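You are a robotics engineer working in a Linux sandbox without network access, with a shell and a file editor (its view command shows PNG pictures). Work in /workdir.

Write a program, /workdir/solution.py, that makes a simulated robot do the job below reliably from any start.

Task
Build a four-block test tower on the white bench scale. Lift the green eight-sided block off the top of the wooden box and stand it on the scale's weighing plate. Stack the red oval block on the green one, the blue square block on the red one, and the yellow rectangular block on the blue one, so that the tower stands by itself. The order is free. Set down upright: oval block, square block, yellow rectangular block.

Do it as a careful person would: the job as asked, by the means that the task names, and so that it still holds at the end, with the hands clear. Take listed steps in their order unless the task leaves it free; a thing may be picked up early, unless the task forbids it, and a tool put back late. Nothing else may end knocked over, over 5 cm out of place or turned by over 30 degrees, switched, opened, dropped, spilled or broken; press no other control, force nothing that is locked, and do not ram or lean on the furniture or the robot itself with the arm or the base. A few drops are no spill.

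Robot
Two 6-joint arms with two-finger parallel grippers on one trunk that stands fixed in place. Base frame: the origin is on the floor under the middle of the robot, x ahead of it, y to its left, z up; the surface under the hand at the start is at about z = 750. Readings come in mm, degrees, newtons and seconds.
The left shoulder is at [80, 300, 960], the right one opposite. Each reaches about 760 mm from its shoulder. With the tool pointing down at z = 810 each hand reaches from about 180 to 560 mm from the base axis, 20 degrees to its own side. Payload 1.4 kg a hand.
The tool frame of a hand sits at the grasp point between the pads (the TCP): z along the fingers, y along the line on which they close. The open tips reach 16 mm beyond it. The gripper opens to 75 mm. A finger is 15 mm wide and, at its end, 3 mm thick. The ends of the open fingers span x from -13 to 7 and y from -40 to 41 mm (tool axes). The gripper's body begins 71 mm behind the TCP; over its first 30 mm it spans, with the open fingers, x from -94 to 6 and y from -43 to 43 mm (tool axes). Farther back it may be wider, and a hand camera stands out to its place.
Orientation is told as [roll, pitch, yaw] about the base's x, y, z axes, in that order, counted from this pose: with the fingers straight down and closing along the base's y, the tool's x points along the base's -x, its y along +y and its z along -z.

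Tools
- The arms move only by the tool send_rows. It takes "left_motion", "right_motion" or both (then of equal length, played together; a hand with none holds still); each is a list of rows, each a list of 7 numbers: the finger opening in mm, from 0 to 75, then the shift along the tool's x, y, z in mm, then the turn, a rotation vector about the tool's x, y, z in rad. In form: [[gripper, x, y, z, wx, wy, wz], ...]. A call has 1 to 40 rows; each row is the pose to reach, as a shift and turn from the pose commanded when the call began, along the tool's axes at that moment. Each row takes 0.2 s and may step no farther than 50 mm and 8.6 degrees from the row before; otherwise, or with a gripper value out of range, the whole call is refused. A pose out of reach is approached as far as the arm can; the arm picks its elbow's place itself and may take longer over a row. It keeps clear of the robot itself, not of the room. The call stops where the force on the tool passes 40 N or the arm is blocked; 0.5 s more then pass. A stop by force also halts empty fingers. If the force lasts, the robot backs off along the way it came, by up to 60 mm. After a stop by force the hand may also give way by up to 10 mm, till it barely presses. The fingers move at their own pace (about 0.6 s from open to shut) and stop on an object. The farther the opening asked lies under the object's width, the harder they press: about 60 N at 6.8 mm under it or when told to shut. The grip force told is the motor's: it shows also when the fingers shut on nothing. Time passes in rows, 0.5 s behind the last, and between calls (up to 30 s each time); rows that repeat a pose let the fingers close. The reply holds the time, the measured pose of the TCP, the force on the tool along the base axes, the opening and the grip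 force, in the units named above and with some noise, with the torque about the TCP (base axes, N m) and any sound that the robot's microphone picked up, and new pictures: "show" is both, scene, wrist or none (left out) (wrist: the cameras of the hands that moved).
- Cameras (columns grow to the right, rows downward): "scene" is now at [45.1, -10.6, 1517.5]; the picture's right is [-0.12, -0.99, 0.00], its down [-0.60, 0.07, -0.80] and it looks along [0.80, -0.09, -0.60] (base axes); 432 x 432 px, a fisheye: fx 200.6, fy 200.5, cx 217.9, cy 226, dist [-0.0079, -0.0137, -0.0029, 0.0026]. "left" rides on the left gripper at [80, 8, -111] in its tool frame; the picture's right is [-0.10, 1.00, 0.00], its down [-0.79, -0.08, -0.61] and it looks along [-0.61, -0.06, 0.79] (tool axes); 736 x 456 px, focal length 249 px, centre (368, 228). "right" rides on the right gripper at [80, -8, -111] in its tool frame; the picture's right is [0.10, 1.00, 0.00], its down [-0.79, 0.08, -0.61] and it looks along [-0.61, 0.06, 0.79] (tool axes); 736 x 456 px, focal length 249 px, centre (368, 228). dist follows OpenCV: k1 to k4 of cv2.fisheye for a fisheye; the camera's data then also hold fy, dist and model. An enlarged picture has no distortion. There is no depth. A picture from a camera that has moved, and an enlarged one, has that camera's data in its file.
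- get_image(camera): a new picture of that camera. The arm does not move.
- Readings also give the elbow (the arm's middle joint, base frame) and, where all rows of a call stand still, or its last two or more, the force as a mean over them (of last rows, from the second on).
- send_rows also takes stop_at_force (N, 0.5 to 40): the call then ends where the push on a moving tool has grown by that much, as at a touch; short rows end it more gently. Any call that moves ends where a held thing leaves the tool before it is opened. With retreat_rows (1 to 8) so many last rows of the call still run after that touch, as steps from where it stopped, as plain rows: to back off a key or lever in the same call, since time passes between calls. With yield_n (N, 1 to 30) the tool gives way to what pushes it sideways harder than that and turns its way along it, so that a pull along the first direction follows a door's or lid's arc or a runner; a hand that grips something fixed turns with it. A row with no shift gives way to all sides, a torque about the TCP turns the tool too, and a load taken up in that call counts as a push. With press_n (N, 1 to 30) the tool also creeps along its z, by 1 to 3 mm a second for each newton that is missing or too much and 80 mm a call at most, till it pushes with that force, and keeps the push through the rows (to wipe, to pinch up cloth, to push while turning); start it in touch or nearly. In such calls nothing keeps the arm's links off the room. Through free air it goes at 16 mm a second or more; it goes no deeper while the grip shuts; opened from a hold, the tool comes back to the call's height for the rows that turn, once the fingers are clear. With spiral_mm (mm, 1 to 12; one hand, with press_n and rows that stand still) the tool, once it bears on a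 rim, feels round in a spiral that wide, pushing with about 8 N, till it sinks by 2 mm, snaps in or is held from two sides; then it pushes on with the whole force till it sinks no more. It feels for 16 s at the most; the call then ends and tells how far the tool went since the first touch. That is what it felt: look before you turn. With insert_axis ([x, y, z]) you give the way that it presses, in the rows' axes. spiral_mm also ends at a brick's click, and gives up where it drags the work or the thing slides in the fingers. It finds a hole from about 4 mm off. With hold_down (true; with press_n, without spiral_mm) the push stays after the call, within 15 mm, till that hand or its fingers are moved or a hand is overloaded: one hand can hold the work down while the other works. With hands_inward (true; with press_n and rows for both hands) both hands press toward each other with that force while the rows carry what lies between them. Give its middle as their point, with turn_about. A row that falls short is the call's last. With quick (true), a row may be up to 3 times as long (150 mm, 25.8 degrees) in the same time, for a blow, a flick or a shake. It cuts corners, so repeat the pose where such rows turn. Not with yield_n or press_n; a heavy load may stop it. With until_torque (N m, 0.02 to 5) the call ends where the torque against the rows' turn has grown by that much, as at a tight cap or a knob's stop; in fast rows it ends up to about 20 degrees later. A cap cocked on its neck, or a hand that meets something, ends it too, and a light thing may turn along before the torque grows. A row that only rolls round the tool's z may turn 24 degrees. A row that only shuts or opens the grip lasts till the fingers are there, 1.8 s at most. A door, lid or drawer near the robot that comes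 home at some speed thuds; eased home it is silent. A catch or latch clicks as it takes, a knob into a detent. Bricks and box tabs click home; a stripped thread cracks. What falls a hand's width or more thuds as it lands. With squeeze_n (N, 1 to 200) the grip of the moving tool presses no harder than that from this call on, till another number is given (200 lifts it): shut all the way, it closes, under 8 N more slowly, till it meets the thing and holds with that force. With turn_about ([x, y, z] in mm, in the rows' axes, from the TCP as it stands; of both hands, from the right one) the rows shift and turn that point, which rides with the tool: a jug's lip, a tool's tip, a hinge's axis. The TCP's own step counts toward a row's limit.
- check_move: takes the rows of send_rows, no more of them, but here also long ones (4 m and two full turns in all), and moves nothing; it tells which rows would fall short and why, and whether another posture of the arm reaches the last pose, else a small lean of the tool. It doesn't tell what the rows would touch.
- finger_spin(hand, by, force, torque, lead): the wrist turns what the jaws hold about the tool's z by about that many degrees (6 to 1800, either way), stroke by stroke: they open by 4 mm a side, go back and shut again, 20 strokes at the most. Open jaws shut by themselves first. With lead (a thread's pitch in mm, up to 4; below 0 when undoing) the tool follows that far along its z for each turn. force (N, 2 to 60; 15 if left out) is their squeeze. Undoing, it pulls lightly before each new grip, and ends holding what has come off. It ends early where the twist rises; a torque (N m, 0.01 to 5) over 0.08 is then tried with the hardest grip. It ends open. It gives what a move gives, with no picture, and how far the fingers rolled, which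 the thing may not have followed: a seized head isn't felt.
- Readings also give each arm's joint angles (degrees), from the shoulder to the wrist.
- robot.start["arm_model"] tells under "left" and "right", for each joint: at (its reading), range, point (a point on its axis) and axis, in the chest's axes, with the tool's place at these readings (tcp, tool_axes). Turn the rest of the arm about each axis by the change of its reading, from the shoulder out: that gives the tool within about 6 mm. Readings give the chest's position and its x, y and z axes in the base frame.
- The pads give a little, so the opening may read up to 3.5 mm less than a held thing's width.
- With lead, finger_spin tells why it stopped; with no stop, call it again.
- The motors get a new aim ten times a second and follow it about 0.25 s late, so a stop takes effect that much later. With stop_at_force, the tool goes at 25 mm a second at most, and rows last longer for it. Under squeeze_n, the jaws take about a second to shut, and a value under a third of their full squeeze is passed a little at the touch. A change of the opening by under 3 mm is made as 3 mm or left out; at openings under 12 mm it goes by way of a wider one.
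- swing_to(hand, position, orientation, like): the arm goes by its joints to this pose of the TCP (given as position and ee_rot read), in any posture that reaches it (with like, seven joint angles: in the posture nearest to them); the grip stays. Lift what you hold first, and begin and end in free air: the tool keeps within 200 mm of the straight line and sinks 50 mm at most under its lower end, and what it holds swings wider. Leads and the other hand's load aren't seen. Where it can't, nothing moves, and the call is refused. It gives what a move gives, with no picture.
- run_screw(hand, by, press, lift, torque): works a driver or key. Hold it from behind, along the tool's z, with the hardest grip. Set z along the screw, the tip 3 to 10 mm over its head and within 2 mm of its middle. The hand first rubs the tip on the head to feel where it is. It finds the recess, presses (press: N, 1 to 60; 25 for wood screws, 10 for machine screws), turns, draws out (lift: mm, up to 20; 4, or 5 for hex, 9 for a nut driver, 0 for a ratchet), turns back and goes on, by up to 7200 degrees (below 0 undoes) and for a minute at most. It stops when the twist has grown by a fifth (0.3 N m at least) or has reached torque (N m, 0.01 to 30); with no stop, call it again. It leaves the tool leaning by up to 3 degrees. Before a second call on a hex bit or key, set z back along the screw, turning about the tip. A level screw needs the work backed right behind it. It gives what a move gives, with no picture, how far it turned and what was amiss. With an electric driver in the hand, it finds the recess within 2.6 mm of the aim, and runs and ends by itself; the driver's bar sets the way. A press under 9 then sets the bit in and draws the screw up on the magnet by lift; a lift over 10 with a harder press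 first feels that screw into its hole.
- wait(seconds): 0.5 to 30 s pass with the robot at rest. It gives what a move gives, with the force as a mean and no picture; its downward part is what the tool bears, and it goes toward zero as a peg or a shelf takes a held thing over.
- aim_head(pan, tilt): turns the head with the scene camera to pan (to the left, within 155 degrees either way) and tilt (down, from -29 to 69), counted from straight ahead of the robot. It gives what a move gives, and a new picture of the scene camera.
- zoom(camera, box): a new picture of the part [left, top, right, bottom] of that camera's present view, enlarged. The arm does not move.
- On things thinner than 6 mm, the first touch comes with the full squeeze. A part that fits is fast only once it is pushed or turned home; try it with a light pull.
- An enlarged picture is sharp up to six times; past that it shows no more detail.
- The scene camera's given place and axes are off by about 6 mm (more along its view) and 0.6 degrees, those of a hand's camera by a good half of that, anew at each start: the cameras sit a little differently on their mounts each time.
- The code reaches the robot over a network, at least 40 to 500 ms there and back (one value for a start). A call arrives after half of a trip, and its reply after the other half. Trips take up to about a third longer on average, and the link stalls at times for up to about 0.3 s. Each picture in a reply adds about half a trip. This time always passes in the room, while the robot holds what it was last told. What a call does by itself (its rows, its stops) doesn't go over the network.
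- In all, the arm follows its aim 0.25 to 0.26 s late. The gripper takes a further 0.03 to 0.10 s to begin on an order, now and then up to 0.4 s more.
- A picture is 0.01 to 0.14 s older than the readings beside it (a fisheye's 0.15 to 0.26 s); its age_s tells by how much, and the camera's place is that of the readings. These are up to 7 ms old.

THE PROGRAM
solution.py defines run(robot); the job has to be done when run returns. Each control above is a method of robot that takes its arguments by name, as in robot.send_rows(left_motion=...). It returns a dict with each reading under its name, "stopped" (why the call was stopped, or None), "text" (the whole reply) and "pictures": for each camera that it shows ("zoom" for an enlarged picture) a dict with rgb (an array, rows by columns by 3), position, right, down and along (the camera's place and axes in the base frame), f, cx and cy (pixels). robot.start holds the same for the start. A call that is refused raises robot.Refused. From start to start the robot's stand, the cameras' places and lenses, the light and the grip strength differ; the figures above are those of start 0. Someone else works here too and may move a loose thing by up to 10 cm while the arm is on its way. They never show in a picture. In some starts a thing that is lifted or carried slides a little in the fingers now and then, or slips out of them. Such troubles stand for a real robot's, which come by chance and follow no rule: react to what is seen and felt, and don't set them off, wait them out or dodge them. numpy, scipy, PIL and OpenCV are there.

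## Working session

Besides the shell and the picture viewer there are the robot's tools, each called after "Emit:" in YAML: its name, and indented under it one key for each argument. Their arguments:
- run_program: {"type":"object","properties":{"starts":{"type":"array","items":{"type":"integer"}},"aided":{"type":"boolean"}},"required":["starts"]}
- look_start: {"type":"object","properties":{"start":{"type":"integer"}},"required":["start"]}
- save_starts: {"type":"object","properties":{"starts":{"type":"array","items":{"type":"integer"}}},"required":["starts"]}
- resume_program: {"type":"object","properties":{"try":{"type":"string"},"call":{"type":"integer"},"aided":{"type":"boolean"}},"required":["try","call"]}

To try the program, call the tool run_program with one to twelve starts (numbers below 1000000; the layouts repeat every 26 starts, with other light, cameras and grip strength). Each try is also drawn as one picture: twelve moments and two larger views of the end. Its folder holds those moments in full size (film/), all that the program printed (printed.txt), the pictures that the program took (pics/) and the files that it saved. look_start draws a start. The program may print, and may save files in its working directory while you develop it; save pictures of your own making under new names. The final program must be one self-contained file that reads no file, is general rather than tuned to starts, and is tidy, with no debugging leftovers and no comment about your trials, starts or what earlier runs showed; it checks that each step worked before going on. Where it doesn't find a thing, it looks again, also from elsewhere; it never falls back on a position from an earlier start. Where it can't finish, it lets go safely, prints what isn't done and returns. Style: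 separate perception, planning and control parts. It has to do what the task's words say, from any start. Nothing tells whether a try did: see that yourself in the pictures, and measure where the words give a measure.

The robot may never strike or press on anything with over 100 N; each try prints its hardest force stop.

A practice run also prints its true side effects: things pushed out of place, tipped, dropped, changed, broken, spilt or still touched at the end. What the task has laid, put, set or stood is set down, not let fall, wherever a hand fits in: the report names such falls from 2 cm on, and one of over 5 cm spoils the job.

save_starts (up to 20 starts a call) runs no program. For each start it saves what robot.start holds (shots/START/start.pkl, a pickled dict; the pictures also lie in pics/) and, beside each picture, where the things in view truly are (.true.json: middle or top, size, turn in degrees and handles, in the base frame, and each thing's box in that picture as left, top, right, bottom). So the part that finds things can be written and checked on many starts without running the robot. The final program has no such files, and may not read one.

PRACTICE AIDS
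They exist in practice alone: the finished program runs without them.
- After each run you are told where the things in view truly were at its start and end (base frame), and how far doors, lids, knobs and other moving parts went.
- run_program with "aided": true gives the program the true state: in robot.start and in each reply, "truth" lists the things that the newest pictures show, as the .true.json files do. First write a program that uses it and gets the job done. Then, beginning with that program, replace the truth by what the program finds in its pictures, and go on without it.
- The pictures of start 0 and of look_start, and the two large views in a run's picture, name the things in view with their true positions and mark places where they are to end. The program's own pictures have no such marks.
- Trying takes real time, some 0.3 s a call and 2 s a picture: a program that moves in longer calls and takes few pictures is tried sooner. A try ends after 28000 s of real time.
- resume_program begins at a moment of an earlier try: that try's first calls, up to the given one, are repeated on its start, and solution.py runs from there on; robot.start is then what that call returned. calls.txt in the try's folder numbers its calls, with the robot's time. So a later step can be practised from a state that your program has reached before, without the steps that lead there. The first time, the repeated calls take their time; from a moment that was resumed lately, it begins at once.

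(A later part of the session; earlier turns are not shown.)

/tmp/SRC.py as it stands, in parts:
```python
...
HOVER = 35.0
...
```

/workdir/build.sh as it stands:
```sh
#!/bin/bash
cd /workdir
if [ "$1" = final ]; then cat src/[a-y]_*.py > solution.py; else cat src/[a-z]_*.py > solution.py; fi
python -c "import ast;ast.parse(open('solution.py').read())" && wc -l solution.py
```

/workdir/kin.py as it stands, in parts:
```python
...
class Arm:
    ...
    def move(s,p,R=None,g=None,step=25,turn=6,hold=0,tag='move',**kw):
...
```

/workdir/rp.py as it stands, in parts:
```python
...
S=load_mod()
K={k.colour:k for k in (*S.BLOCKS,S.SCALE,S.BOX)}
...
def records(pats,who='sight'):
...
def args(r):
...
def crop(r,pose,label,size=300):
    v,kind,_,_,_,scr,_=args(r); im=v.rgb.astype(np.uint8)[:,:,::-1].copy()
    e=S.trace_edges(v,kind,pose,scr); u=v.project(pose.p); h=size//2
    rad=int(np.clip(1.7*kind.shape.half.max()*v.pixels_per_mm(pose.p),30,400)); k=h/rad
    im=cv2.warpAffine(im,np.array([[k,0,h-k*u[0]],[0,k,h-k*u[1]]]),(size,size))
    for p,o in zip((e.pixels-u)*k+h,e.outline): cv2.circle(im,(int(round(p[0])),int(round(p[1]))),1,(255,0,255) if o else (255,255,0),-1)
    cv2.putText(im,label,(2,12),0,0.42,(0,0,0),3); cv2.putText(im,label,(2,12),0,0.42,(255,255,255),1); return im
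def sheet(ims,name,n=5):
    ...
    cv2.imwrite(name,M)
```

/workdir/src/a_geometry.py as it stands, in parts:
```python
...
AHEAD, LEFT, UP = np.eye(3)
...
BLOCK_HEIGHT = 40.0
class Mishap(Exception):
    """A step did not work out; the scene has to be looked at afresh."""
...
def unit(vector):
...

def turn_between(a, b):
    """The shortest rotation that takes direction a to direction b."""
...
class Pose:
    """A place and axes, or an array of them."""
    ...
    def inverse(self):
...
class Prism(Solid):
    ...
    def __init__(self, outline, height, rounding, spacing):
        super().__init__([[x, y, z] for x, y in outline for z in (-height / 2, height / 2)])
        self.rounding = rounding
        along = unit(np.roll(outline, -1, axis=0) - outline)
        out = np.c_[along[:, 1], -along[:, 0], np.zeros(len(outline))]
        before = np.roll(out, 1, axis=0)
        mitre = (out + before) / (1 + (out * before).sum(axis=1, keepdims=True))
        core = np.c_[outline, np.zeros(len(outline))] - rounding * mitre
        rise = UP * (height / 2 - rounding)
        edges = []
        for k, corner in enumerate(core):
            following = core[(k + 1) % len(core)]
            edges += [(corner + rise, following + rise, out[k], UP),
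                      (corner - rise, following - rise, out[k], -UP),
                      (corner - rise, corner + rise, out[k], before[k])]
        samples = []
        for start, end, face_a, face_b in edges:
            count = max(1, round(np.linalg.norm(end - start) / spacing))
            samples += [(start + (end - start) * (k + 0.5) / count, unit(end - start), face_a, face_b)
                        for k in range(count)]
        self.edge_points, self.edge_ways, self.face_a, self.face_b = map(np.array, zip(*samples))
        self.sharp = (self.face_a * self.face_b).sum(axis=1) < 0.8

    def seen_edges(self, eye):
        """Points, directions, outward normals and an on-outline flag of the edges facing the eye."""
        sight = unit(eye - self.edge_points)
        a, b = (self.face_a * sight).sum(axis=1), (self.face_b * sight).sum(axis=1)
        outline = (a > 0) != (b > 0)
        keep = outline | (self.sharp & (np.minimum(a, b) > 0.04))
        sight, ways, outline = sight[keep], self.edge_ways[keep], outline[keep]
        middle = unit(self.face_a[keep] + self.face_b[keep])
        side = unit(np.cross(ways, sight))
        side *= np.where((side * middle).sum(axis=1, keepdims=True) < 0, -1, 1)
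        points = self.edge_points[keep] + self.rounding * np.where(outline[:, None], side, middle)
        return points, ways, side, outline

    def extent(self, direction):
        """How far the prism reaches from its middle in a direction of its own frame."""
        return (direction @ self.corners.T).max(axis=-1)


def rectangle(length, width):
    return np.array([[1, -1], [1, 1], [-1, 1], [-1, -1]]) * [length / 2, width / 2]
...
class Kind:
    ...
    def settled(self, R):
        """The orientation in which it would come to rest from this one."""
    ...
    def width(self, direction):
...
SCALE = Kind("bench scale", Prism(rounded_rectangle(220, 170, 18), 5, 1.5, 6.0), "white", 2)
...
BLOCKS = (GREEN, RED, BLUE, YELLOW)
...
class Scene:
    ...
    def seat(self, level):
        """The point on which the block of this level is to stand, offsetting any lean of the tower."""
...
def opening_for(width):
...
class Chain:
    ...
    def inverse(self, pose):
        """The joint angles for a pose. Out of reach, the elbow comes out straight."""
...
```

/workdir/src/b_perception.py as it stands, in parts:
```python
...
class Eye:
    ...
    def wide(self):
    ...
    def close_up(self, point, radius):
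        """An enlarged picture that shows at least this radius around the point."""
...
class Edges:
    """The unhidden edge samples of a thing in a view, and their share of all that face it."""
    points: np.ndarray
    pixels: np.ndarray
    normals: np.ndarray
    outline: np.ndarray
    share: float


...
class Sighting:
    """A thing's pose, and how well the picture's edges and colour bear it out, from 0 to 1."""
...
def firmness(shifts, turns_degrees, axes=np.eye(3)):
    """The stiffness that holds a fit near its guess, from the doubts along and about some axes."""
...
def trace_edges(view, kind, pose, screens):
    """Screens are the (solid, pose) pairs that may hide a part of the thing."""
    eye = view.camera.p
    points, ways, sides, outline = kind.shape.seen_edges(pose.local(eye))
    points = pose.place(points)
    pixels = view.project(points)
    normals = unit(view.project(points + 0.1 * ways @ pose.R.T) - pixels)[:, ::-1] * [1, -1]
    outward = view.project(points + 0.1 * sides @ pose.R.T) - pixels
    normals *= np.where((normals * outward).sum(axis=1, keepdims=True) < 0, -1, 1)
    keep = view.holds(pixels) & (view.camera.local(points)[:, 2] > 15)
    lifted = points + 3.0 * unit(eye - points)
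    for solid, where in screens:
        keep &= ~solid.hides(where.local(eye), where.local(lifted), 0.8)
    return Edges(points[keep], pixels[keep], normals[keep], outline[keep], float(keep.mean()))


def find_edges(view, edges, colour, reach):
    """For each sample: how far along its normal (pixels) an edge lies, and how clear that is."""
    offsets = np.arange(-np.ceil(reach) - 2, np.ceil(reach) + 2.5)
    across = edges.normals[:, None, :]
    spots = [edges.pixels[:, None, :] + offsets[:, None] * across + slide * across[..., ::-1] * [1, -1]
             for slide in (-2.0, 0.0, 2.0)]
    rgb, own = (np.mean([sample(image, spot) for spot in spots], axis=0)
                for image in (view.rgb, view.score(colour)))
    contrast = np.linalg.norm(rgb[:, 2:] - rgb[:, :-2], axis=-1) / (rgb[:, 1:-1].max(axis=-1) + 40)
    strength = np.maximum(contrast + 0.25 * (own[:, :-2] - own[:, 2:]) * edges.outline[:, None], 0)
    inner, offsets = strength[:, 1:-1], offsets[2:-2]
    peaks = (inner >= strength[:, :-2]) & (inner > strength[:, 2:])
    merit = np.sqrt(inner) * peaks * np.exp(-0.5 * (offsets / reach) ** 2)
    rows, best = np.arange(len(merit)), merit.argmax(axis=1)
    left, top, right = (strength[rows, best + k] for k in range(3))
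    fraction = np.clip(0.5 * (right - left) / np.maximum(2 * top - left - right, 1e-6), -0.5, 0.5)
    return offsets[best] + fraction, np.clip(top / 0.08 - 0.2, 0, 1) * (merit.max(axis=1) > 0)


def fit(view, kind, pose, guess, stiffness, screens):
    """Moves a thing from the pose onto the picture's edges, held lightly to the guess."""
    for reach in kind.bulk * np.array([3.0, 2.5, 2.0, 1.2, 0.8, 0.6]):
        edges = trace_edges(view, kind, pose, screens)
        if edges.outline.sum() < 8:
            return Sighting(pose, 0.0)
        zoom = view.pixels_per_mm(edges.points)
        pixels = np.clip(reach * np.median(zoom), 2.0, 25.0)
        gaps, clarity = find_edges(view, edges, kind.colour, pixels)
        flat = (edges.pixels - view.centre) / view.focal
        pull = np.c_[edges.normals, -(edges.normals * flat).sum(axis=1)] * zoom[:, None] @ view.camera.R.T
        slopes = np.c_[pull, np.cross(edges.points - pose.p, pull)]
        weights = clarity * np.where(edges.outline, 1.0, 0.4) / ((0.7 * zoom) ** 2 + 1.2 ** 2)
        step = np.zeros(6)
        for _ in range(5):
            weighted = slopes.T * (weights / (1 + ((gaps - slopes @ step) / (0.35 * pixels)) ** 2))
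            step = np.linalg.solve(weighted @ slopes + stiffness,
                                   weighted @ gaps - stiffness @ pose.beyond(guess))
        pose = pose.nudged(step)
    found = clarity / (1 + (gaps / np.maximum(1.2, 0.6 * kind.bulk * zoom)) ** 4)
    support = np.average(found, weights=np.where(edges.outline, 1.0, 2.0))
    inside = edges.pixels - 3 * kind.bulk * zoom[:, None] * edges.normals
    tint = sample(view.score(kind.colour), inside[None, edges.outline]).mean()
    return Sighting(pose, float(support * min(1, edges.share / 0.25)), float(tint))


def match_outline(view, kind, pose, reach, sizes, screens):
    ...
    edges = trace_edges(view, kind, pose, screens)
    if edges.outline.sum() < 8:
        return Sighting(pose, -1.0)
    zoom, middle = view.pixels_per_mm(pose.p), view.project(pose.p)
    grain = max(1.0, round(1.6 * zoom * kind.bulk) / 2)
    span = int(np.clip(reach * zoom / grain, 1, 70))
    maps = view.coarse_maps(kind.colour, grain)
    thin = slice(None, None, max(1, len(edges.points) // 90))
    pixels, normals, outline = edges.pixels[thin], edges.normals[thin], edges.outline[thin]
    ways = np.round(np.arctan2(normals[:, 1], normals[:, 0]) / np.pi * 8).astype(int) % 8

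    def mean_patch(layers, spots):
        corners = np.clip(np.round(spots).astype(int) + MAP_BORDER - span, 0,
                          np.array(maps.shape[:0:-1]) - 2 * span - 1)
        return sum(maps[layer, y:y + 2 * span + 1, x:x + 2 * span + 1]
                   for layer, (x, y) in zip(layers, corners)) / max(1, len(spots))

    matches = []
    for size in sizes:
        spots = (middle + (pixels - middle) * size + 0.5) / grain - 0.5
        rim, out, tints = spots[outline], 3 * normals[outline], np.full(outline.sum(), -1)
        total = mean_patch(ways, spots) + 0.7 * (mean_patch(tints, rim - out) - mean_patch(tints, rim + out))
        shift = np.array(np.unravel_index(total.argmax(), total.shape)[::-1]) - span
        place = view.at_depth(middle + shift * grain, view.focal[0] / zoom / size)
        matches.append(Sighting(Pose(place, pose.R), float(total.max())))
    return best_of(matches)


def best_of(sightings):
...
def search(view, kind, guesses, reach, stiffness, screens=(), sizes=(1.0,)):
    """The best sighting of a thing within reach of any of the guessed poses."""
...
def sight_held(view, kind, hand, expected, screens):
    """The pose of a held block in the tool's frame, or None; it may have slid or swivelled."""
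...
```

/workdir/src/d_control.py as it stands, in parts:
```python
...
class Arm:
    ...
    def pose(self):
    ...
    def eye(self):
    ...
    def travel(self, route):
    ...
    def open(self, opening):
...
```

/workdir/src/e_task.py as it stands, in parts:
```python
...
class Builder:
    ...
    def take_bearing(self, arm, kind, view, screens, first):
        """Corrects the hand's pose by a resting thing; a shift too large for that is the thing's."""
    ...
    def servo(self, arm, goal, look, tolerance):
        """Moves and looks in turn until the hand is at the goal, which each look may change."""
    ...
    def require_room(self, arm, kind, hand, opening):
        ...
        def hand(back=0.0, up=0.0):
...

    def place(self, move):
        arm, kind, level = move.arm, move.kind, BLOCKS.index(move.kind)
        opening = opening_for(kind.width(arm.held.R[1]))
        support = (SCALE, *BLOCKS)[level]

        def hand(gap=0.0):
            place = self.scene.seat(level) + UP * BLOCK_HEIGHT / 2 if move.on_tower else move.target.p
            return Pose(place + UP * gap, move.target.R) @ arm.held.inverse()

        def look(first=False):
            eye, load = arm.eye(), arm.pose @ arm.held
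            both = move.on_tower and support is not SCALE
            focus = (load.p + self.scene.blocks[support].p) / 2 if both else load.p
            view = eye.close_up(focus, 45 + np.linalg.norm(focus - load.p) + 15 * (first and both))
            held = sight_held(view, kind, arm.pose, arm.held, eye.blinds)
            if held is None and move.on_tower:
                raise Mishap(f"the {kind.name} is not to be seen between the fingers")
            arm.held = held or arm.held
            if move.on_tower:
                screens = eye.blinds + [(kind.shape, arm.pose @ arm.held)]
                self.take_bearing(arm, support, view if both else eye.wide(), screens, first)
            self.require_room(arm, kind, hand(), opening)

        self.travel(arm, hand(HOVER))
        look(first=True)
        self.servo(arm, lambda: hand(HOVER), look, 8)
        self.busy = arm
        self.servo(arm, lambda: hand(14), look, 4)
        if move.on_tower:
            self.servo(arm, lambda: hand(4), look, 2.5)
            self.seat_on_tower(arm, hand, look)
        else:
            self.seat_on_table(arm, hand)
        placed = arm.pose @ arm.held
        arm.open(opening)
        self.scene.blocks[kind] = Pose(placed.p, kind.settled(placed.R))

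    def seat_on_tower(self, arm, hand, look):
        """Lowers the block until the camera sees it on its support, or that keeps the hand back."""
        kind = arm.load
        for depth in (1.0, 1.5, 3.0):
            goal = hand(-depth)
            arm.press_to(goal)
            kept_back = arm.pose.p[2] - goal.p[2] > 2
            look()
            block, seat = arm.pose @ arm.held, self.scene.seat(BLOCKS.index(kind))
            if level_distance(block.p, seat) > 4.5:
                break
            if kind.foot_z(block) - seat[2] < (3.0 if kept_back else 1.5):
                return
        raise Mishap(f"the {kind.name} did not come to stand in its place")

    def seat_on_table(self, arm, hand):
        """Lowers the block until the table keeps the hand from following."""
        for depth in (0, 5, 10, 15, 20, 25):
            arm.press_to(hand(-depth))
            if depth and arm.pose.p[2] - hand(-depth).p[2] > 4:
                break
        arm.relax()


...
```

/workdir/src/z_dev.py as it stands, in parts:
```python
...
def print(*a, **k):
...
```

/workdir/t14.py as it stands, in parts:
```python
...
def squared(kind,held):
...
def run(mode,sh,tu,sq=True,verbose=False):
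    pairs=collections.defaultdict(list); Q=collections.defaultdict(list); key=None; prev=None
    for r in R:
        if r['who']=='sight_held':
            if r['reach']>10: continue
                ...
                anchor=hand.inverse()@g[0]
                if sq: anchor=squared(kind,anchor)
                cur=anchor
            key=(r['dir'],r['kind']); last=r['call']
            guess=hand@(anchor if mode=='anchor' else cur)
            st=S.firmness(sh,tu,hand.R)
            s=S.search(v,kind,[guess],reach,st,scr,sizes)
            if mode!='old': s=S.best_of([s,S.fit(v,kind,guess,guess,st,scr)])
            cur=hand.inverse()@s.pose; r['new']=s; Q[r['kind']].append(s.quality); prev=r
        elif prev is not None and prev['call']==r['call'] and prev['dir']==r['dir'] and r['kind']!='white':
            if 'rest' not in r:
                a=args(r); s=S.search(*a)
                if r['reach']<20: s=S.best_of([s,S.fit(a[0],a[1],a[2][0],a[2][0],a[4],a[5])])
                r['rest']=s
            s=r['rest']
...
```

```bash
cd /workdir && python st.py 'runs/008_*'; grep -B22 "did not come" runs/008_start2002/log.txt | sed 's/F \[[^]]*\]//' | cut -c1-150;  grep -B4 "not where" runs/008_start600006/log.txt | sed 's/F \[[^]]*\]//' | cut -c1-150
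```

```text
008_start1001 93 res gr q0.83 [1, 0, -3, 0, 0, 37]
008_start2002 18 res gr q0.63  | 25 hel gr q0.62  | 25 hel gr q0.63  | 28 hel gr q0.63  | 28 hel gr q0.63  | 32 hel gr q0.61  | 32 hel gr q0.61  | 35 hel gr q0.61  | 35 hel gr q0.61  | 36 res wh q0.63  | 36  43.4 PRINT the green eight-sided block did not come to stand in its place | 46 hel gr q0.62  | 46 hel gr q0.60  | 49 hel gr q0.57  | 52 hel gr q0.63  | 52 hel gr q0.63  | 55 hel gr q0.57  | 55 hel gr q0.61  | 58 hel gr q0.63 
008_start3003 13 res gr q0.88 [0, -1, 0, 4, 0, 40] | 180 hel ye q0.93 [3, 2, -2, -2, 6, 0]
008_start40004 
008_start50005 
008_start600006 27 hel gr q0.62  | 27 hel gr q0.62  | 31 hel gr q0.65  | 31 hel gr q0.65  | 35 hel gr q0.63  | 35 hel gr q0.63  | 39 hel gr q0.58  | 39 hel gr q0.58  | 42 hel gr q0.60  | 42 hel gr q0.60  | 99 res gr q0.57  | 103 res gr q0.55  | 105 res gr q0.63  | 160 res re q0.40 [13, 8, -2, -2, 1, 24] | 160 234.4 PRINT the red oval block is not where it was expected | 169 res re q0.41 [24, 11, -8, -3, 1, -18] | 169 247.9 PRINT the red oval block is not where it was expected
008_start700007 
008_start800008 
 19  27.0   move r 14.0 [576.  46. 918.] off [-0.1  0.6  0.5  0.2  0.  -0. ] w 63.2  
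 20  27.0    sight_resting green q 0.75 t 0.78 d [-0.2  1.8  2.  -0.1 -0.   0.3]
 21  29.1 GRASP green w 32.8 N 40.8 held [-1.6  1.   6.6] err [-16.7  -4.2  -2.7  -1.6   0.9   0. ]
 22  30.9   move r 14.0 [577.  44. 947.] off [-0.5 -0.9 -4.1 -0.3  0.4 -0. ] w 32.8  TRUE [595.0, 45.0, 943.0] y-91.0 t1
 23  32.8   move r 36.0 [ 527.   10. 1012.] off [-0.4 -0.8 -5.1 -0.3  0.4 -0.1] w 32.8  TRUE [543.0, 14.0, 1009.0] y-91.0 t1
 24  36.2   move r 36.0 [ 570. -156.  824.] off [-1.8 -1.3 -2.1 -0.2  0.7 -0.4] w 32.8  TRUE [586.0, -152.0, 825.0] y-72.0 t0
 25  36.2    sight_held green q 0.62 t 0.75 d [ 0.9 -1.   0.  -0.6 -0.   0.3]
 25  36.2    sight_held green q 0.63 t 0.75 d [ 0.9 -1.  -0.  -0.9  0.1  0.3]
 26  36.2    sight_resting white q 0.96 t 0.99 d [-0.7 -2.3 -4.3 -2.1  1.4 -0.6]
 27  38.4   move r 14.0 [ 572. -154.  805.] off [ 1.  -0.5  0.4 -0.  -0.1 -0.1] w 32.8  TRUE [589.0, -153.0, 802.0] y-72.0 t1
 28  38.4    sight_held green q 0.63 t 0.71 d [-0.  -0.1 -0.1 -0.3  0.1  0.1]
 28  38.4    sight_held green q 0.63 t 0.71 d [ 0.  -0.  -0.1 -0.5  0.3  0.1]
 29  38.4    sight_resting white q 0.90 t 0.95 d [-0.1  1.1 -0.1  0.4  0.2  0.7]
 30  40.3   move r 14.0 [ 570. -155.  793.] off [-0.6 -1.  -1.7 -0.2  0.2 -0.2] w 32.8  TRUE [588.0, -152.0, 790.0] y-72.0 t1
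 31  41.5   move r 14.0 [ 570. -154.  795.] off [-0.3 -0.5 -0.5 -0.2  0.1 -0.1] w 32.8  TRUE [588.0, -152.0, 791.0] y-72.0 t1
 32  41.5    sight_held green q 0.61 t 0.73 d [ 0.1  0.2  0.  -0.1  0.   0.1]
 32  41.5    sight_held green q 0.61 t 0.73 d [ 0.1  0.2 -0.  -0.2  0.1  0.1]
 33  41.5    sight_resting white q 0.90 t 0.93 d [ 0.2 -0.4  0.7  0.1 -0.1  0.2]
 34  43.4   move r 4.0 [ 571. -154.  791.] off [ 0.2  0.2  0.7  0.3 -0.   0.1] w 32.8  TRUE [588.0, -150.0, 788.0] y-72.0 t1
 35  43.4    sight_held green q 0.61 t 0.71 d [-0.1 -0.2 -0.   0.1  0.  -0. ]
 35  43.4    sight_held green q 0.61 t 0.71 d [-0.1 -0.2 -0.   0.2 -0.  -0. ]
 36  43.4    sight_resting white q 0.63 t 0.55 d [ 1.2 -9.3  7.3 -0.7 -3.6 -1. ]
 36  43.4 PRINT the green eight-sided block did not come to stand in its place
158 232.0   move r 36.0 [ 458. -182.  978.] off [-0.9 -0.5 -1.4  0.   0.7 -0. ] w 27.6  TRUE [476.0, -194.0, 965.0] y104.0 t4
159 234.4   move r 36.0 [ 573. -146.  906.] off [-0.5  0.7 -2.8 -0.4  0.3 -0.1] w 27.6  TRUE [591.0, -158.0, 894.0] y104.0 t3
160 234.4    sight_held blue q 0.99 t 0.93 d [ 5.1  1.6 -1.  -0.   0.1 -0. ]
160 234.4    sight_resting red q 0.40 t 0.88 d [13.   8.3 -1.7 -2.   1.4 24. ]
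160 234.4 PRINT the red oval block is not where it was expected
--
167 246.5   move r 36.0 [ 568. -149.  943.] off [-0.7 -0.2 -2.4  0.1  0.3 -0.1] w 27.6  TRUE [586.0, -160.0, 926.0] y104.0 t2
168 247.9   move r 36.0 [ 568. -149.  909.] off [-0.4 -0.3 -1.  -0.1  0.2 -0. ] w 27.6  TRUE [587.0, -160.0, 893.0] y104.0 t2
169 247.9    sight_held blue q 1.00 t 0.93 d [ 0.9  0.3 -3.1 -0.4  1.4 -0. ]
169 247.9    sight_resting red q 0.41 t 0.89 d [ 23.8  11.   -7.5  -2.8   0.7 -18.2]
169 247.9 PRINT the red oval block is not where it was expected
```

```bash
cd /workdir && cat > t13.py <<'E'
from rp import *
ims=[]
for d,calls in eval(sys.argv[1]):
    for r in records([d]):
        if r['call'] in calls and (len(sys.argv)<3 or r['who'][6:9] in sys.argv[2]) and not (r['who']=='sight_held' and r['reach']>10):
            s=S.search(*args(r)); ims.append(crop(r,s.pose,'%s %d %s %.2f'%(d[9:],r['call'],r['who'][6:],s.quality),400))
sheet(ims,'o.png',4)
E
python t13.py "(('runs/008_start2002',(18,33,36,49)),('runs/008_start600006',(39,99,103,160,169)))"
```

```text
(no output)
```

View /workdir/o.png

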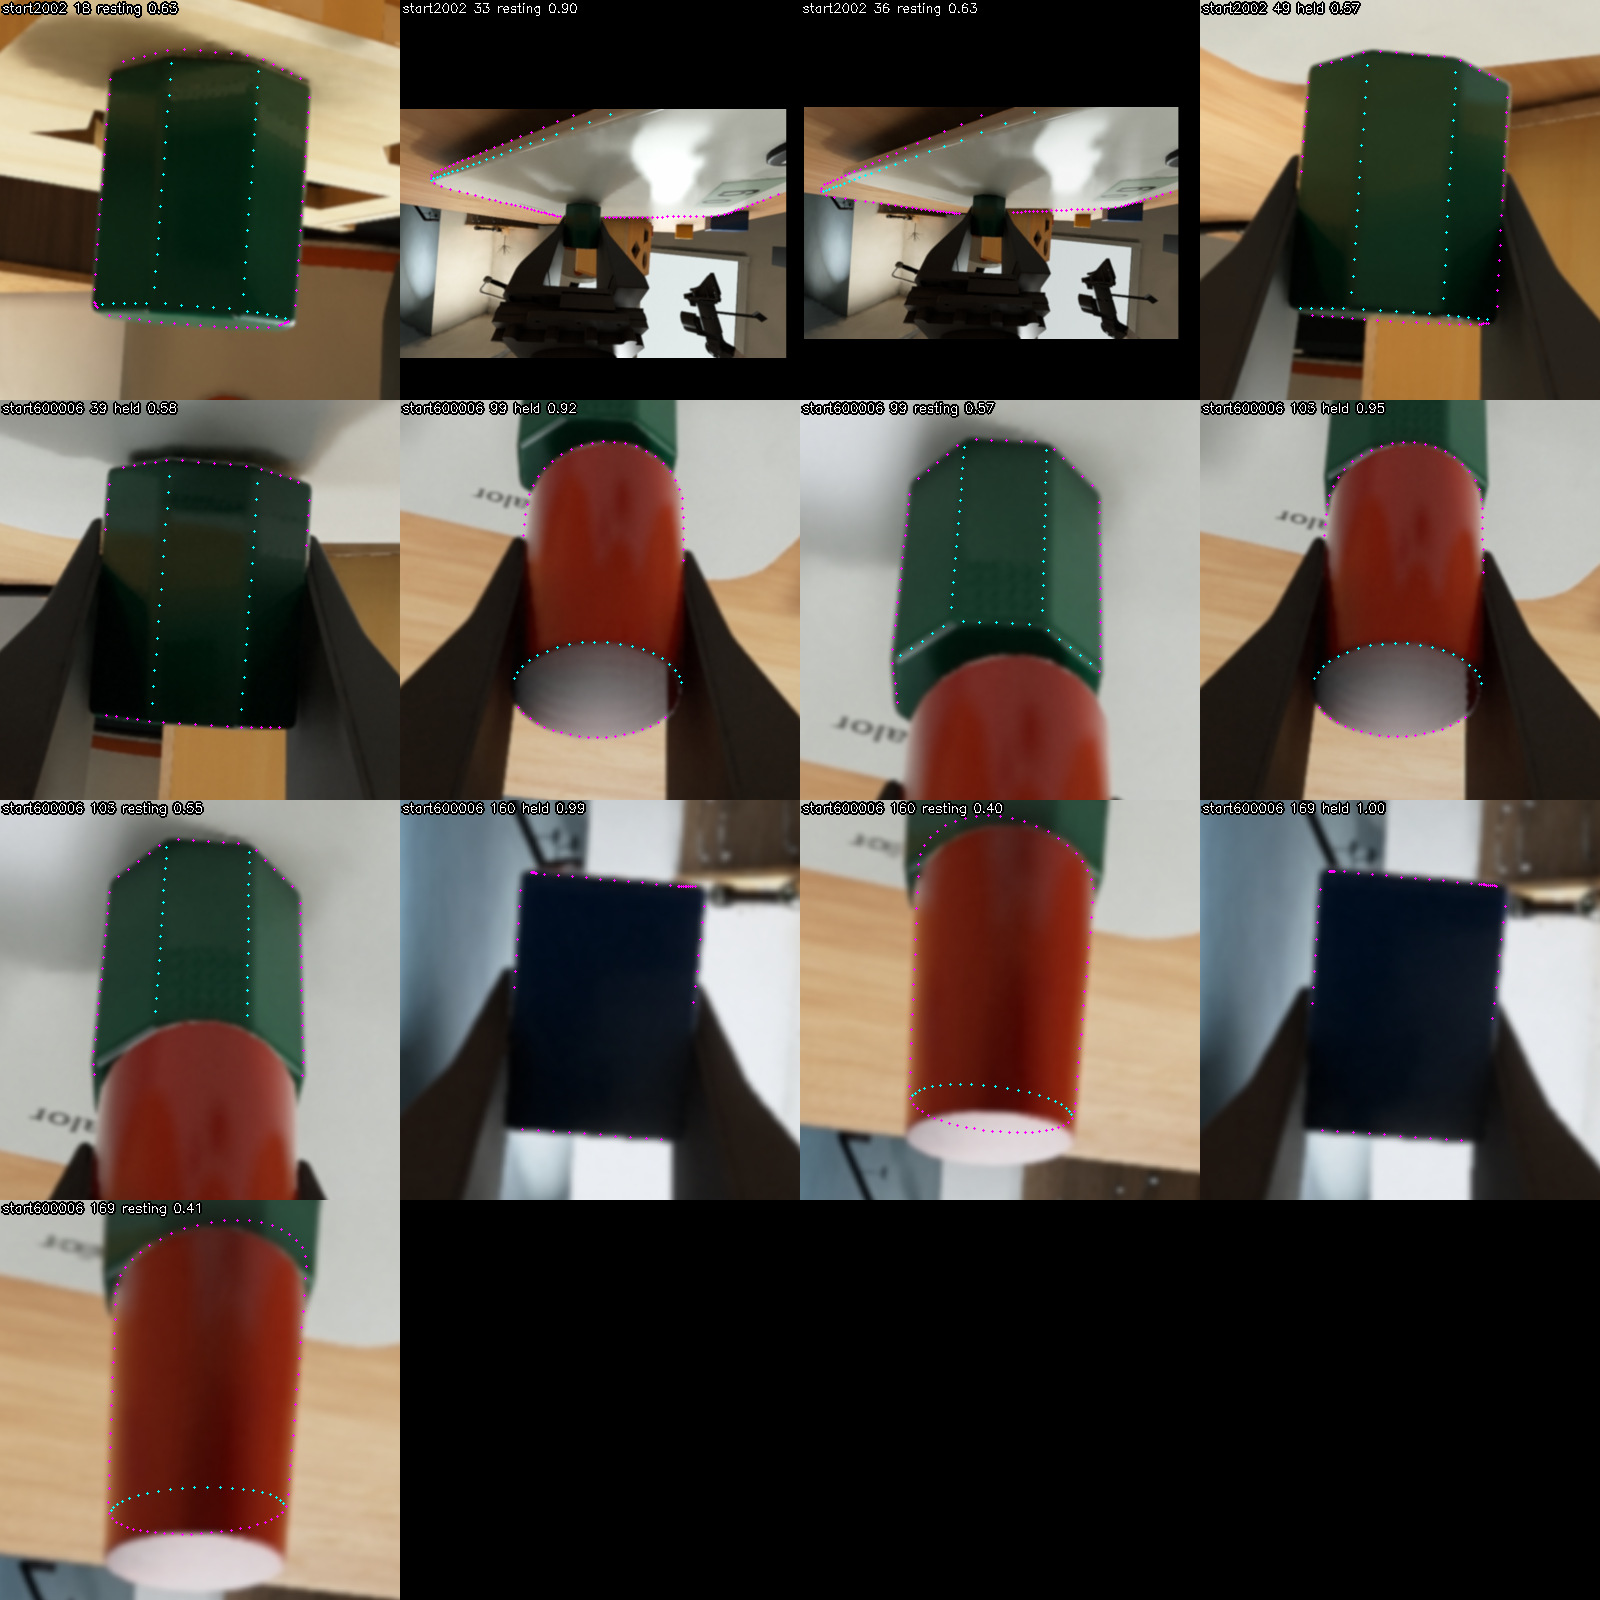

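```bash
cd /workdir && cat > ed.py <<'E'
def sub(p,a,b):
    s=open(p).read(); assert s.count(a)==1,(p,a,s.count(a)); open(p,'w').write(s.replace(a,b))
g='/workdir/src/a_geometry.py'; b='/workdir/src/b_perception.py'; c='/workdir/src/c_planning.py'; d='/workdir/src/d_control.py'; e='/workdir/src/e_task.py'; z='/workdir/src/z_dev.py'
E
python - <<'E'
from ed import *
sub(g,'''        self.sharp = (self.face_a * self.face_b).sum(axis=1) < 0.8
''','''        self.crease = 1 - (self.face_a * self.face_b).sum(axis=1)
''')
s=open(g).read()
i=s.index('    def seen_edges(self, eye):'); j=s.index('    def extent(self, direction):')
s=s[:i]+'''    def seen_edges(self, eye):
        """The edge samples that face the eye.

        Gives their points, directions and outward normals, how plainly each should show, and
        whether the thing's colour ends there (a face seen at a grazing angle mirrors instead).
        """
        sight = unit(eye - self.edge_points)
        facing = np.array([(face * sight).sum(axis=1) for face in (self.face_a, self.face_b)])
        outline, sharp = (facing[0] > 0) != (facing[1] > 0), self.crease > 0.2
        keep = outline | (sharp & (facing.min(axis=0) > 0.04))
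        rim = outline & (~sharp | (facing.max(axis=0) > 0.33))
        plainness = np.where(outline, 1.0, 2 * self.crease ** 2)
        ways, middle = self.edge_ways[keep], unit(self.face_a[keep] + self.face_b[keep])
        side = unit(np.cross(ways, sight[keep]))
        side *= np.where((side * middle).sum(axis=1, keepdims=True) < 0, -1, 1)
        points = self.edge_points[keep] + self.rounding * np.where(outline[keep, None], side, middle)
        return points, ways, side, plainness[keep], rim[keep]

'''+s[j:]
open(g,'w').write(s)
sub(b,'''    outline: np.ndarray
    share''','''    plainness: np.ndarray
    rim: np.ndarray
    share''')
sub(b,"points, ways, sides, outline = kind","points, ways, sides, plainness, rim = kind")
sub(b,"normals[keep], outline[keep], float","normals[keep], plainness[keep], rim[keep], float")
sub(b,"* edges.outline[:, None], 0)","* edges.rim[:, None], 0)")
sub(b,"""        if edges.outline.sum() < 8:
            return Sighting(pose, 0.0)""","""        if edges.rim.sum() < 8:
            return Sighting(pose, 0.0)""")
sub(b,"np.where(edges.outline, 1.0, 0.4)","np.where(edges.rim, 1.0, 0.5)")
sub(b,"weights=np.where(edges.outline, 1.0, 2.0))","weights=edges.plainness)")
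sub(b,"inside[None, edges.outline]","inside[None, edges.rim]")
sub(b,"""    if edges.outline.sum() < 8:
        return Sighting(pose, -1.0)""","""    if edges.rim.sum() < 8:
        return Sighting(pose, -1.0)""")
sub(b,"pixels, normals, outline = edges.pixels[thin], edges.normals[thin], edges.outline[thin]","pixels, normals, on_rim = edges.pixels[thin], edges.normals[thin], edges.rim[thin]")
sub(b,"spots[outline], 3 * normals[outline], np.full(outline.sum(), -1)","spots[on_rim], 3 * normals[on_rim], np.full(on_rim.sum(), -1)")
sub(z,"e.outline","e.rim")
s=open('rp.py').read().replace('e.outline','e.rim'); open('rp.py','w').write(s)
E
cat > t12.py <<'E'
from rp import *
import time,collections
t0=time.time()
R=list(records(sys.argv[1].split(','))); Q=collections.defaultdict(list); pairs=collections.defaultdict(list); prev=None; low=[]
for r in R:
    if r['who']=='sight_held' and r['reach']>10: continue
    s=S.search(*args(r)); r['new']=s; Q[r['who'][6:9],r['kind']].append(s.quality)
    if s.quality<0.68: low.append((r['dir'][9:],r['call'],r['who'][6:9],r['kind'],'%.2f'%s.quality))
    if prev is not None and prev['who']=='sight_held' and r['who']=='sight_resting' and prev['call']==r['call'] and r['kind']!='white' and r['truth']:
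        a,b=r['truth'].get(prev['kind']),r['truth'].get(r['kind'])
        true=np.array(a['centre'])-np.array(b['centre'])
        rest=s.pose; k=K[r['kind']]; fix=k.settled(rest.R)@rest.R.T
        est=fix@(prev['new'].pose.p-rest.p)
        tilt=np.degrees(np.arccos(min(1,abs((fix@prev['new'].pose.R)[2,2]))))
        if true[2]<60: pairs[prev['kind']].append(np.r_[est-true,tilt-a['tilt']])
        if np.linalg.norm(est-true)>(5 if true[2]<60 else 8): low.append((r['dir'][9:],r['call'],prev['kind'],est-true))
    prev=r
for k,v in sorted(Q.items()): print(k,len(v),'q min %.2f p5 %.2f med %.2f'%(min(v),np.percentile(v,5),np.median(v)))
for k,v in pairs.items(): v=np.array(v); print(k,len(v),'mean',v.mean(0),'sd',v.std(0),'max',np.abs(v).max(0))
print(' | '.join(' '.join(map(str,l)) for l in low))
print('%.0f s'%(time.time()-t0))
E
python t12.py 'runs/007_*,runs/008_*'
```

```text
('hel', 'blue') 122 q min 0.74 p5 0.90 med 0.99
('hel', 'green') 76 q min 0.77 p5 0.84 med 0.93
('hel', 'red') 105 q min 0.82 p5 0.89 med 0.94
('hel', 'yellow') 97 q min 0.73 p5 0.77 med 0.92
('res', 'blue') 217 q min 0.81 p5 0.92 med 0.99
('res', 'green') 141 q min 0.81 p5 0.86 med 0.94
('res', 'red') 206 q min 0.69 p5 0.81 med 0.91
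('res', 'white') 76 q min 0.00 p5 0.79 med 1.00
('res', 'yellow') 86 q min 0.85 p5 0.89 med 0.95
red 51 mean [-1.6 -0.5  0.6 -0.4] sd [1.  0.5 0.7 0.6] max [4.1 1.9 2.  1.8]
blue 61 mean [ 2.   0.3 -0.2 -1.8] sd [1.6 1.4 0.8 1.5] max [5.7 4.  1.7 5.6]
yellow 58 mean [-0.4  0.1 -0.  -1.7] sd [2.2 0.9 1.2 2.5] max [6.4 2.9 3.2 9.8]
start10 171 blue [ 4.5 -3.6  1.7] | start10 173 blue [ 5.7 -3.4  0.8] | start10 175 blue [ 5.3 -4.   1.5] | start5 200 yellow [ 4.9  2.6 -2.1] | start5 203 yellow [ 6.4  2.9 -2.9] | start5 205 yellow [ 5.5  1.3 -2.9] | start2002 29 res white 0.00 | start2002 36 res white 0.66 | start2002 56 res white 0.00 | start2002 59 res white 0.00 | start3003 153 blue [ 5.3 -0.5 -0.3] | start3003 184 yellow [ 7.4  3.5 -2.4] | start3003 187 yellow [ 5.5  2.4 -1.8] | start3003 189 yellow [ 5.8  2.8 -3.2]
95 s
```

```bash
cd /workdir && python - <<'E'
from ed import *
sub(g,"plainness = np.where(outline, 1.0, 2 * self.crease ** 2)","plainness = np.where(outline, np.where(rim, 1.0, 0.2), 2 * self.crease ** 2)")
sub(b,"np.where(edges.rim, 1.0, 0.5)","np.clip(edges.plainness, 0.2, 1)")
sub(b,"""        if edges.rim.sum() < 8:
            return Sighting(pose, 0.0)""","""        if edges.rim.sum() < 3 or edges.share < 0.1:
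            return Sighting(pose, 0.0)""")
sub(b,"""    if edges.rim.sum() < 8:
        return Sighting(pose, -1.0)""","""    if edges.share < 0.1:
        return Sighting(pose, -1.0)""")
s=open('t14.py').read()
s=s.replace("st=S.firmness(sh,tu,hand.R)","""st=S.firmness(sh,tu,hand.R)
            if mode.endswith('los'): st[:3,:3]=S.firmness(sh,tu,S.turn_between(S.UP,S.unit(guess.p-v.camera.p)))[:3,:3]""").replace("mode=='anchor'","mode.startswith('anchor')")
s=s.replace("            if mode!='old': s=S.best_of([s,S.fit(v,kind,guess,guess,st,scr)])\n","").replace("                if r['reach']<20: s=S.best_of([s,S.fit(a[0],a[1],a[2][0],a[2][0],a[4],a[5])])\n","")
s=s.replace("anchor=squared(kind,anchor)","anchor=kind.squared(anchor)")
open('t14.py','w').write(s)
E
python t14.py 'runs/007_*,runs/008_*' "[('old',[3,2,3],[1,3,1.5]),('anchor',[3,2,3],[1,3,1.5]),('anchorlos',[4,4,1.5],[1,1.5,1]),('chainlos',[4,4,1.0],[.7,1,.7])]"
```

```text
old [3, 2, 3] [1, 3, 1.5] True gr q0.82/0.94 re q0.88/0.94 bl q0.81/0.98 ye q0.73/0.92
    red mean [-1.8 -0.5  0.7 -0.2] sd [1.  0.5 0.6 0.6] max [4.  2.  2.  1.8]
    blu mean [ 1.9  0.2 -0.3 -1.6] sd [1.7 1.3 0.9 1.4] max [5.9 3.7 1.7 5.2]
    yel mean [-1.1 -0.2  0.3 -0.1] sd [1.4 0.7 1.2 2.1] max [3.8 1.9 3.3 7.8]
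anchor [3, 2, 3] [1, 3, 1.5] True gr q0.79/0.94 re q0.86/0.94 bl q0.81/0.98 ye q0.75/0.92
    red mean [-1.6 -0.4  0.5 -0.3] sd [1.  0.5 0.7 0.6] max [3.9 2.  2.  1.7]
    blu mean [ 1.5  0.3 -0.3 -1.2] sd [1.4 1.1 0.8 1.6] max [5.8 2.9 1.8 5.1]
    yel mean [-0.1  0.  -0.1 -0.1] sd [1.5 0.7 1.3 2.1] max [3.5 1.9 3.2 7.1]
anchorlos [4, 4, 1.5] [1, 1.5, 1] True gr q0.78/0.94 re q0.77/0.93 bl q0.62/0.96 ye q0.69/0.88
    red mean [-0.5 -0.1  0.1 -0.3] sd [1.5 0.5 0.8 0.5] max [3.9 1.4 2.3 1.6]
    blu mean [ 1.   0.1 -0.3 -1.1] sd [1.6 1.2 0.8 1.6] max [5.5 3.2 1.9 5.4]
    yel mean [ 1.3  0.5 -0.7 -0.2] sd [1.5 0.7 1.2 1.8] max [4.5 2.2 3.4 6.4]
chainlos [4, 4, 1.0] [0.7, 1, 0.7] True gr q0.78/0.94 re q0.76/0.93 bl q0.57/0.96 ye q0.67/0.89
    red mean [-0.6 -0.1  0.1 -0.3] sd [1.3 0.5 0.8 0.5] max [3.8 1.4 2.2 1.7]
    blu mean [ 1.2  0.2 -0.3 -1.1] sd [1.6 1.2 0.7 1.6] max [5.7 3.1 1.9 5.3]
    yel mean [ 1.3  0.4 -0.8 -0.2] sd [1.6 0.7 1.2 1.7] max [4.7 2.3 3.3 6.2]
```

```bash
cd /workdir && python - <<'E'
from ed import *
s=open(e).read()
i=s.index('    def place(self, move):'); j=s.index('    def seat_on_tower(')
s=s[:i]+'''    def place(self, move):
        arm, kind, level = move.arm, move.kind, BLOCKS.index(move.kind)
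        opening = opening_for(kind.width(arm.held.R[1]))
        support = BLOCKS[level - 1] if move.on_tower and level else None

        def hand(gap=0.0):
            place = self.scene.seat(level) + UP * BLOCK_HEIGHT / 2 if move.on_tower else move.target.p
            return Pose(place + UP * gap, move.target.R) @ arm.held.inverse()

        def look(first=False):
            eye, load = arm.eye(), arm.pose @ arm.held
            focus = (load.p + self.scene.blocks[support].p) / 2 if support else load.p
            view = eye.close_up(focus, 45 + np.linalg.norm(focus - load.p) + (15 if first else 0))
            held = sight_held(view, kind, arm.pose, arm.held, eye.blinds)
            if held is None and move.on_tower:
                raise Mishap(f"the {kind.name} is not to be seen between the fingers")
            arm.held = held or arm.held
            screens = eye.blinds + [(kind.shape, arm.pose @ arm.held)]
            if support:
                self.take_bearing(arm, support, view, screens, first)
            elif move.on_tower and first:
                self.take_bearing(arm, SCALE, eye.wide(), screens, first)
            self.require_room(arm, kind, hand(), opening)

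        self.travel(arm, hand(HOVER))
        look(first=True)
        self.servo(arm, lambda: hand(HOVER), look, 8)
        self.busy = arm
        self.servo(arm, lambda: hand(14), look, 4)
        if support:
            self.servo(arm, lambda: hand(4), look, 2.5)
            self.seat_on_block(arm, hand, look)
        else:
            self.seat_on_surface(arm, hand)
        placed = arm.pose @ arm.held
        arm.open(opening)
        self.scene.blocks[kind] = Pose(placed.p, kind.settled(placed.R))

'''+s[j:]
s=s.replace('def seat_on_tower','def seat_on_block').replace('def seat_on_table','def seat_on_surface').replace("until the table keeps the hand from following","until the table or the plate keeps the hand from following")
open(e,'w').write(s)
E
./build.sh; grep -h -B8 RELEASE runs/008_start{1001,2002}/log.txt | grep " 4.0 \|RELEASE" | sed 's/ play.*//; s/ w [0-9.]*//' | cut -c1-150 | head -40
```

```text
1524 solution.py
 37  43.9   move r 4.0 [ 535. -159.  792.] off [-1.  -1.2  1.7  0.1  0.1  0.1] F [-1.7, -1.4, 1.8] TRUE [538.0, -151.0, 788.0] y-118.0 t0
 39  43.9 RELEASE green [ 537.8 -157.4  788.7] tilt 0.2 TRUE [538.0, -151.0, 788.0] y-118.0 t0
 67  82.7   move l 4.0 [398. 100. 776.] off [-0.5  0.1 -0.2  0.3  0.1  0.1] F [0.3, -0.8, 1.7] TRUE [403.0, 107.0, 770.0] y-76.0 t1
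 68  84.1   move l 4.0 [398. 100. 775.] off [-0.4  0.7  4.   0.3  0.1 -0. ] F [-1.3, 0.5, 6.4] TRUE [403.0, 107.0, 770.0] y-76.0 t1
 69  85.9   move l 4.0 [398. 100. 775.] off [-0.3  0.3  8.7  0.2  0.1 -0.2] F [-1.7, 0.4, 9.5] TRUE [403.0, 107.0, 770.0] y-76.0 t1
 70  86.7 RELEASE red [400.4 100.3 770. ] tilt 0.3 TRUE [403.0, 107.0, 770.0] y-76.0 t1
100 129.2   move r 4.0 [ 541. -156.  834.] off [ 0.7  0.1  2.1  0.1 -0.3 -0.2] F [-0.2, 0.8, 0.8] TRUE [541.0, -150.0, 828.0] y-74.0 t0
101 129.2 RELEASE red [ 540.  -156.   828.5] tilt 0.5 TRUE [541.0, -150.0, 828.0] y-74.0 t0
126 170.2   move r 4.0 [ 399. -325.  774.] off [-1.7  0.   0.1  0.1  0.4 -0.1] F [-0.1, -0.3, 3.9] TRUE [399.0, -317.0, 765.0] y-12.0 t91
127 171.7   move r 4.0 [ 399. -325.  774.] off [-1.6  0.5  4.9  0.1  0.4 -0. ] F [-1.0, 1.1, 6.1] TRUE [400.0, -317.0, 765.0] y-12.0 t91
128 172.5 RELEASE blue [ 398.7 -324.3  764.4] tilt 90.0 TRUE [400.0, -317.0, 765.0] y-12.0 t91
160 219.5   move r 4.0 [ 527. -156.  874.] off [ 0.5 -0.2  0.9 -0.1 -0.1  0. ] F [0.9, -1.0, 1.8] TRUE [536.0, -151.0, 869.0] y91.0 t4
161 219.5 RELEASE blue [ 539.3 -156.3  867.8] tilt 0.8 TRUE [536.0, -151.0, 869.0] y91.0 t4
194 269.3   move r 4.0 [ 539. -155.  913.] off [ 0.4  1.1  0.2  0.3 -0.1 -0.1] F [1.5, 0.5, 1.6] TRUE [538.0, -150.0, 908.0] y-164.0 t1
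195 269.3 RELEASE yellow [ 541.3 -155.2  907.3] tilt 0.4 TRUE [538.0, -150.0, 908.0] y-164.0 t1
 57  67.3   move r 4.0 [ 570. -153.  796.] off [-0.2  1.1  1.2 -0.   0.1  0.1] F [0.1, 1.2, 1.8] TRUE [588.0, -149.0, 789.0] y-74.0 t1
 59  67.3 RELEASE green [ 574.4 -147.2  789.1] tilt 0.2 TRUE [589.0, -149.0, 789.0] y-74.0 t1
 85 105.7   move l 4.0 [440.  98. 778.] off [-0.1 -1.6  0.7 -0.2  0.  -0.1] F [-0.2, 0.4, 3.1] TRUE [459.0, 100.0, 770.0] y-72.0 t0
 86 107.3   move l 4.0 [440. 100. 778.] off [ 0.8  0.1  5.5 -0.2  0.   0.1] F [1.3, -1.1, 5.2] TRUE [459.0, 100.0, 770.0] y-73.0 t0
 87 108.1 RELEASE red [440.8 100.  771.1] tilt 0.2 TRUE [459.0, 100.0, 770.0] y-73.0 t0
117 151.3   move r 4.0 [ 578. -145.  835.] off [ 0.9  0.3  2.2  0.1 -0.1  0.3] F [-0.8, -0.7, 1.1] TRUE [592.0, -147.0, 829.0] y-75.0 t1
118 151.3 RELEASE red [ 578.4 -146.4  829.6] tilt 0.3 TRUE [592.0, -147.0, 829.0] y-75.0 t1
144 194.1   move r 4.0 [ 438. -326.  774.] off [ 0.1 -0.1 -0.2  0.1 -0.1 -0.1] F [-0.2, -0.7, 0.9] TRUE [456.0, -324.0, 767.0] y-14.0 t92
145 195.4   move r 4.0 [ 438. -326.  772.] off [ 0.   0.4  2.8 -0.1  0.1 -0.2] F [0.7, -0.3, 4.9] TRUE [456.0, -324.0, 765.0] y-14.0 t92
146 197.2   move r 4.0 [ 439. -326.  771.] off [ 0.2 -0.2  7.7 -0.1 -0.  -0.1] F [3.5, -1.1, 5.6] TRUE [456.0, -324.0, 765.0] y-14.0 t92
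147 198.0 RELEASE blue [ 440.4 -325.3  762.3] tilt 90.0 TRUE [456.0, -324.0, 765.0] y-14.0 t92
182 248.2   move r 4.0 [ 566. -149.  875.] off [ 0.3  0.   2.  -0.1 -0.2  0.1] F [-0.6, -0.6, 1.7] TRUE [593.0, -147.0, 868.0] y105.0 t1
183 248.2 RELEASE blue [ 580.4 -146.4  869.4] tilt 0.4 TRUE [593.0, -147.0, 868.0] y105.0 t1
205 281.6   move l 4.0 [437.  26. 778.] off [-1.4  1.8  1.9  0.3  0.3 -0.2] F [-0.4, -0.4, 4.7] TRUE [454.0, 28.0, 770.0] y-88.0 t2
206 283.2   move l 4.0 [439.  25. 778.] off [ 0.8  0.2  6.8 -0.2 -0.3 -0.1] F [-0.3, 0.8, 6.4] TRUE [457.0, 26.0, 771.0] y-88.0 t2
207 284.0 RELEASE yellow [440.9  24.8 772.6] tilt 0.4 TRUE [457.0, 26.0, 771.0] y-88.0 t2
235 326.6   move r 4.0 [ 580. -145.  916.] off [ 1.2  0.7  3.6 -0.1 -0.4  0.1] F [10.6, 2.3, 1.3] TRUE [596.0, -146.0, 909.0] y-75.0 t2
236 326.6 RELEASE yellow [ 580.  -145.6  910.4] tilt 0.5 TRUE [596.0, -146.0, 909.0] y-75.0 t2
```

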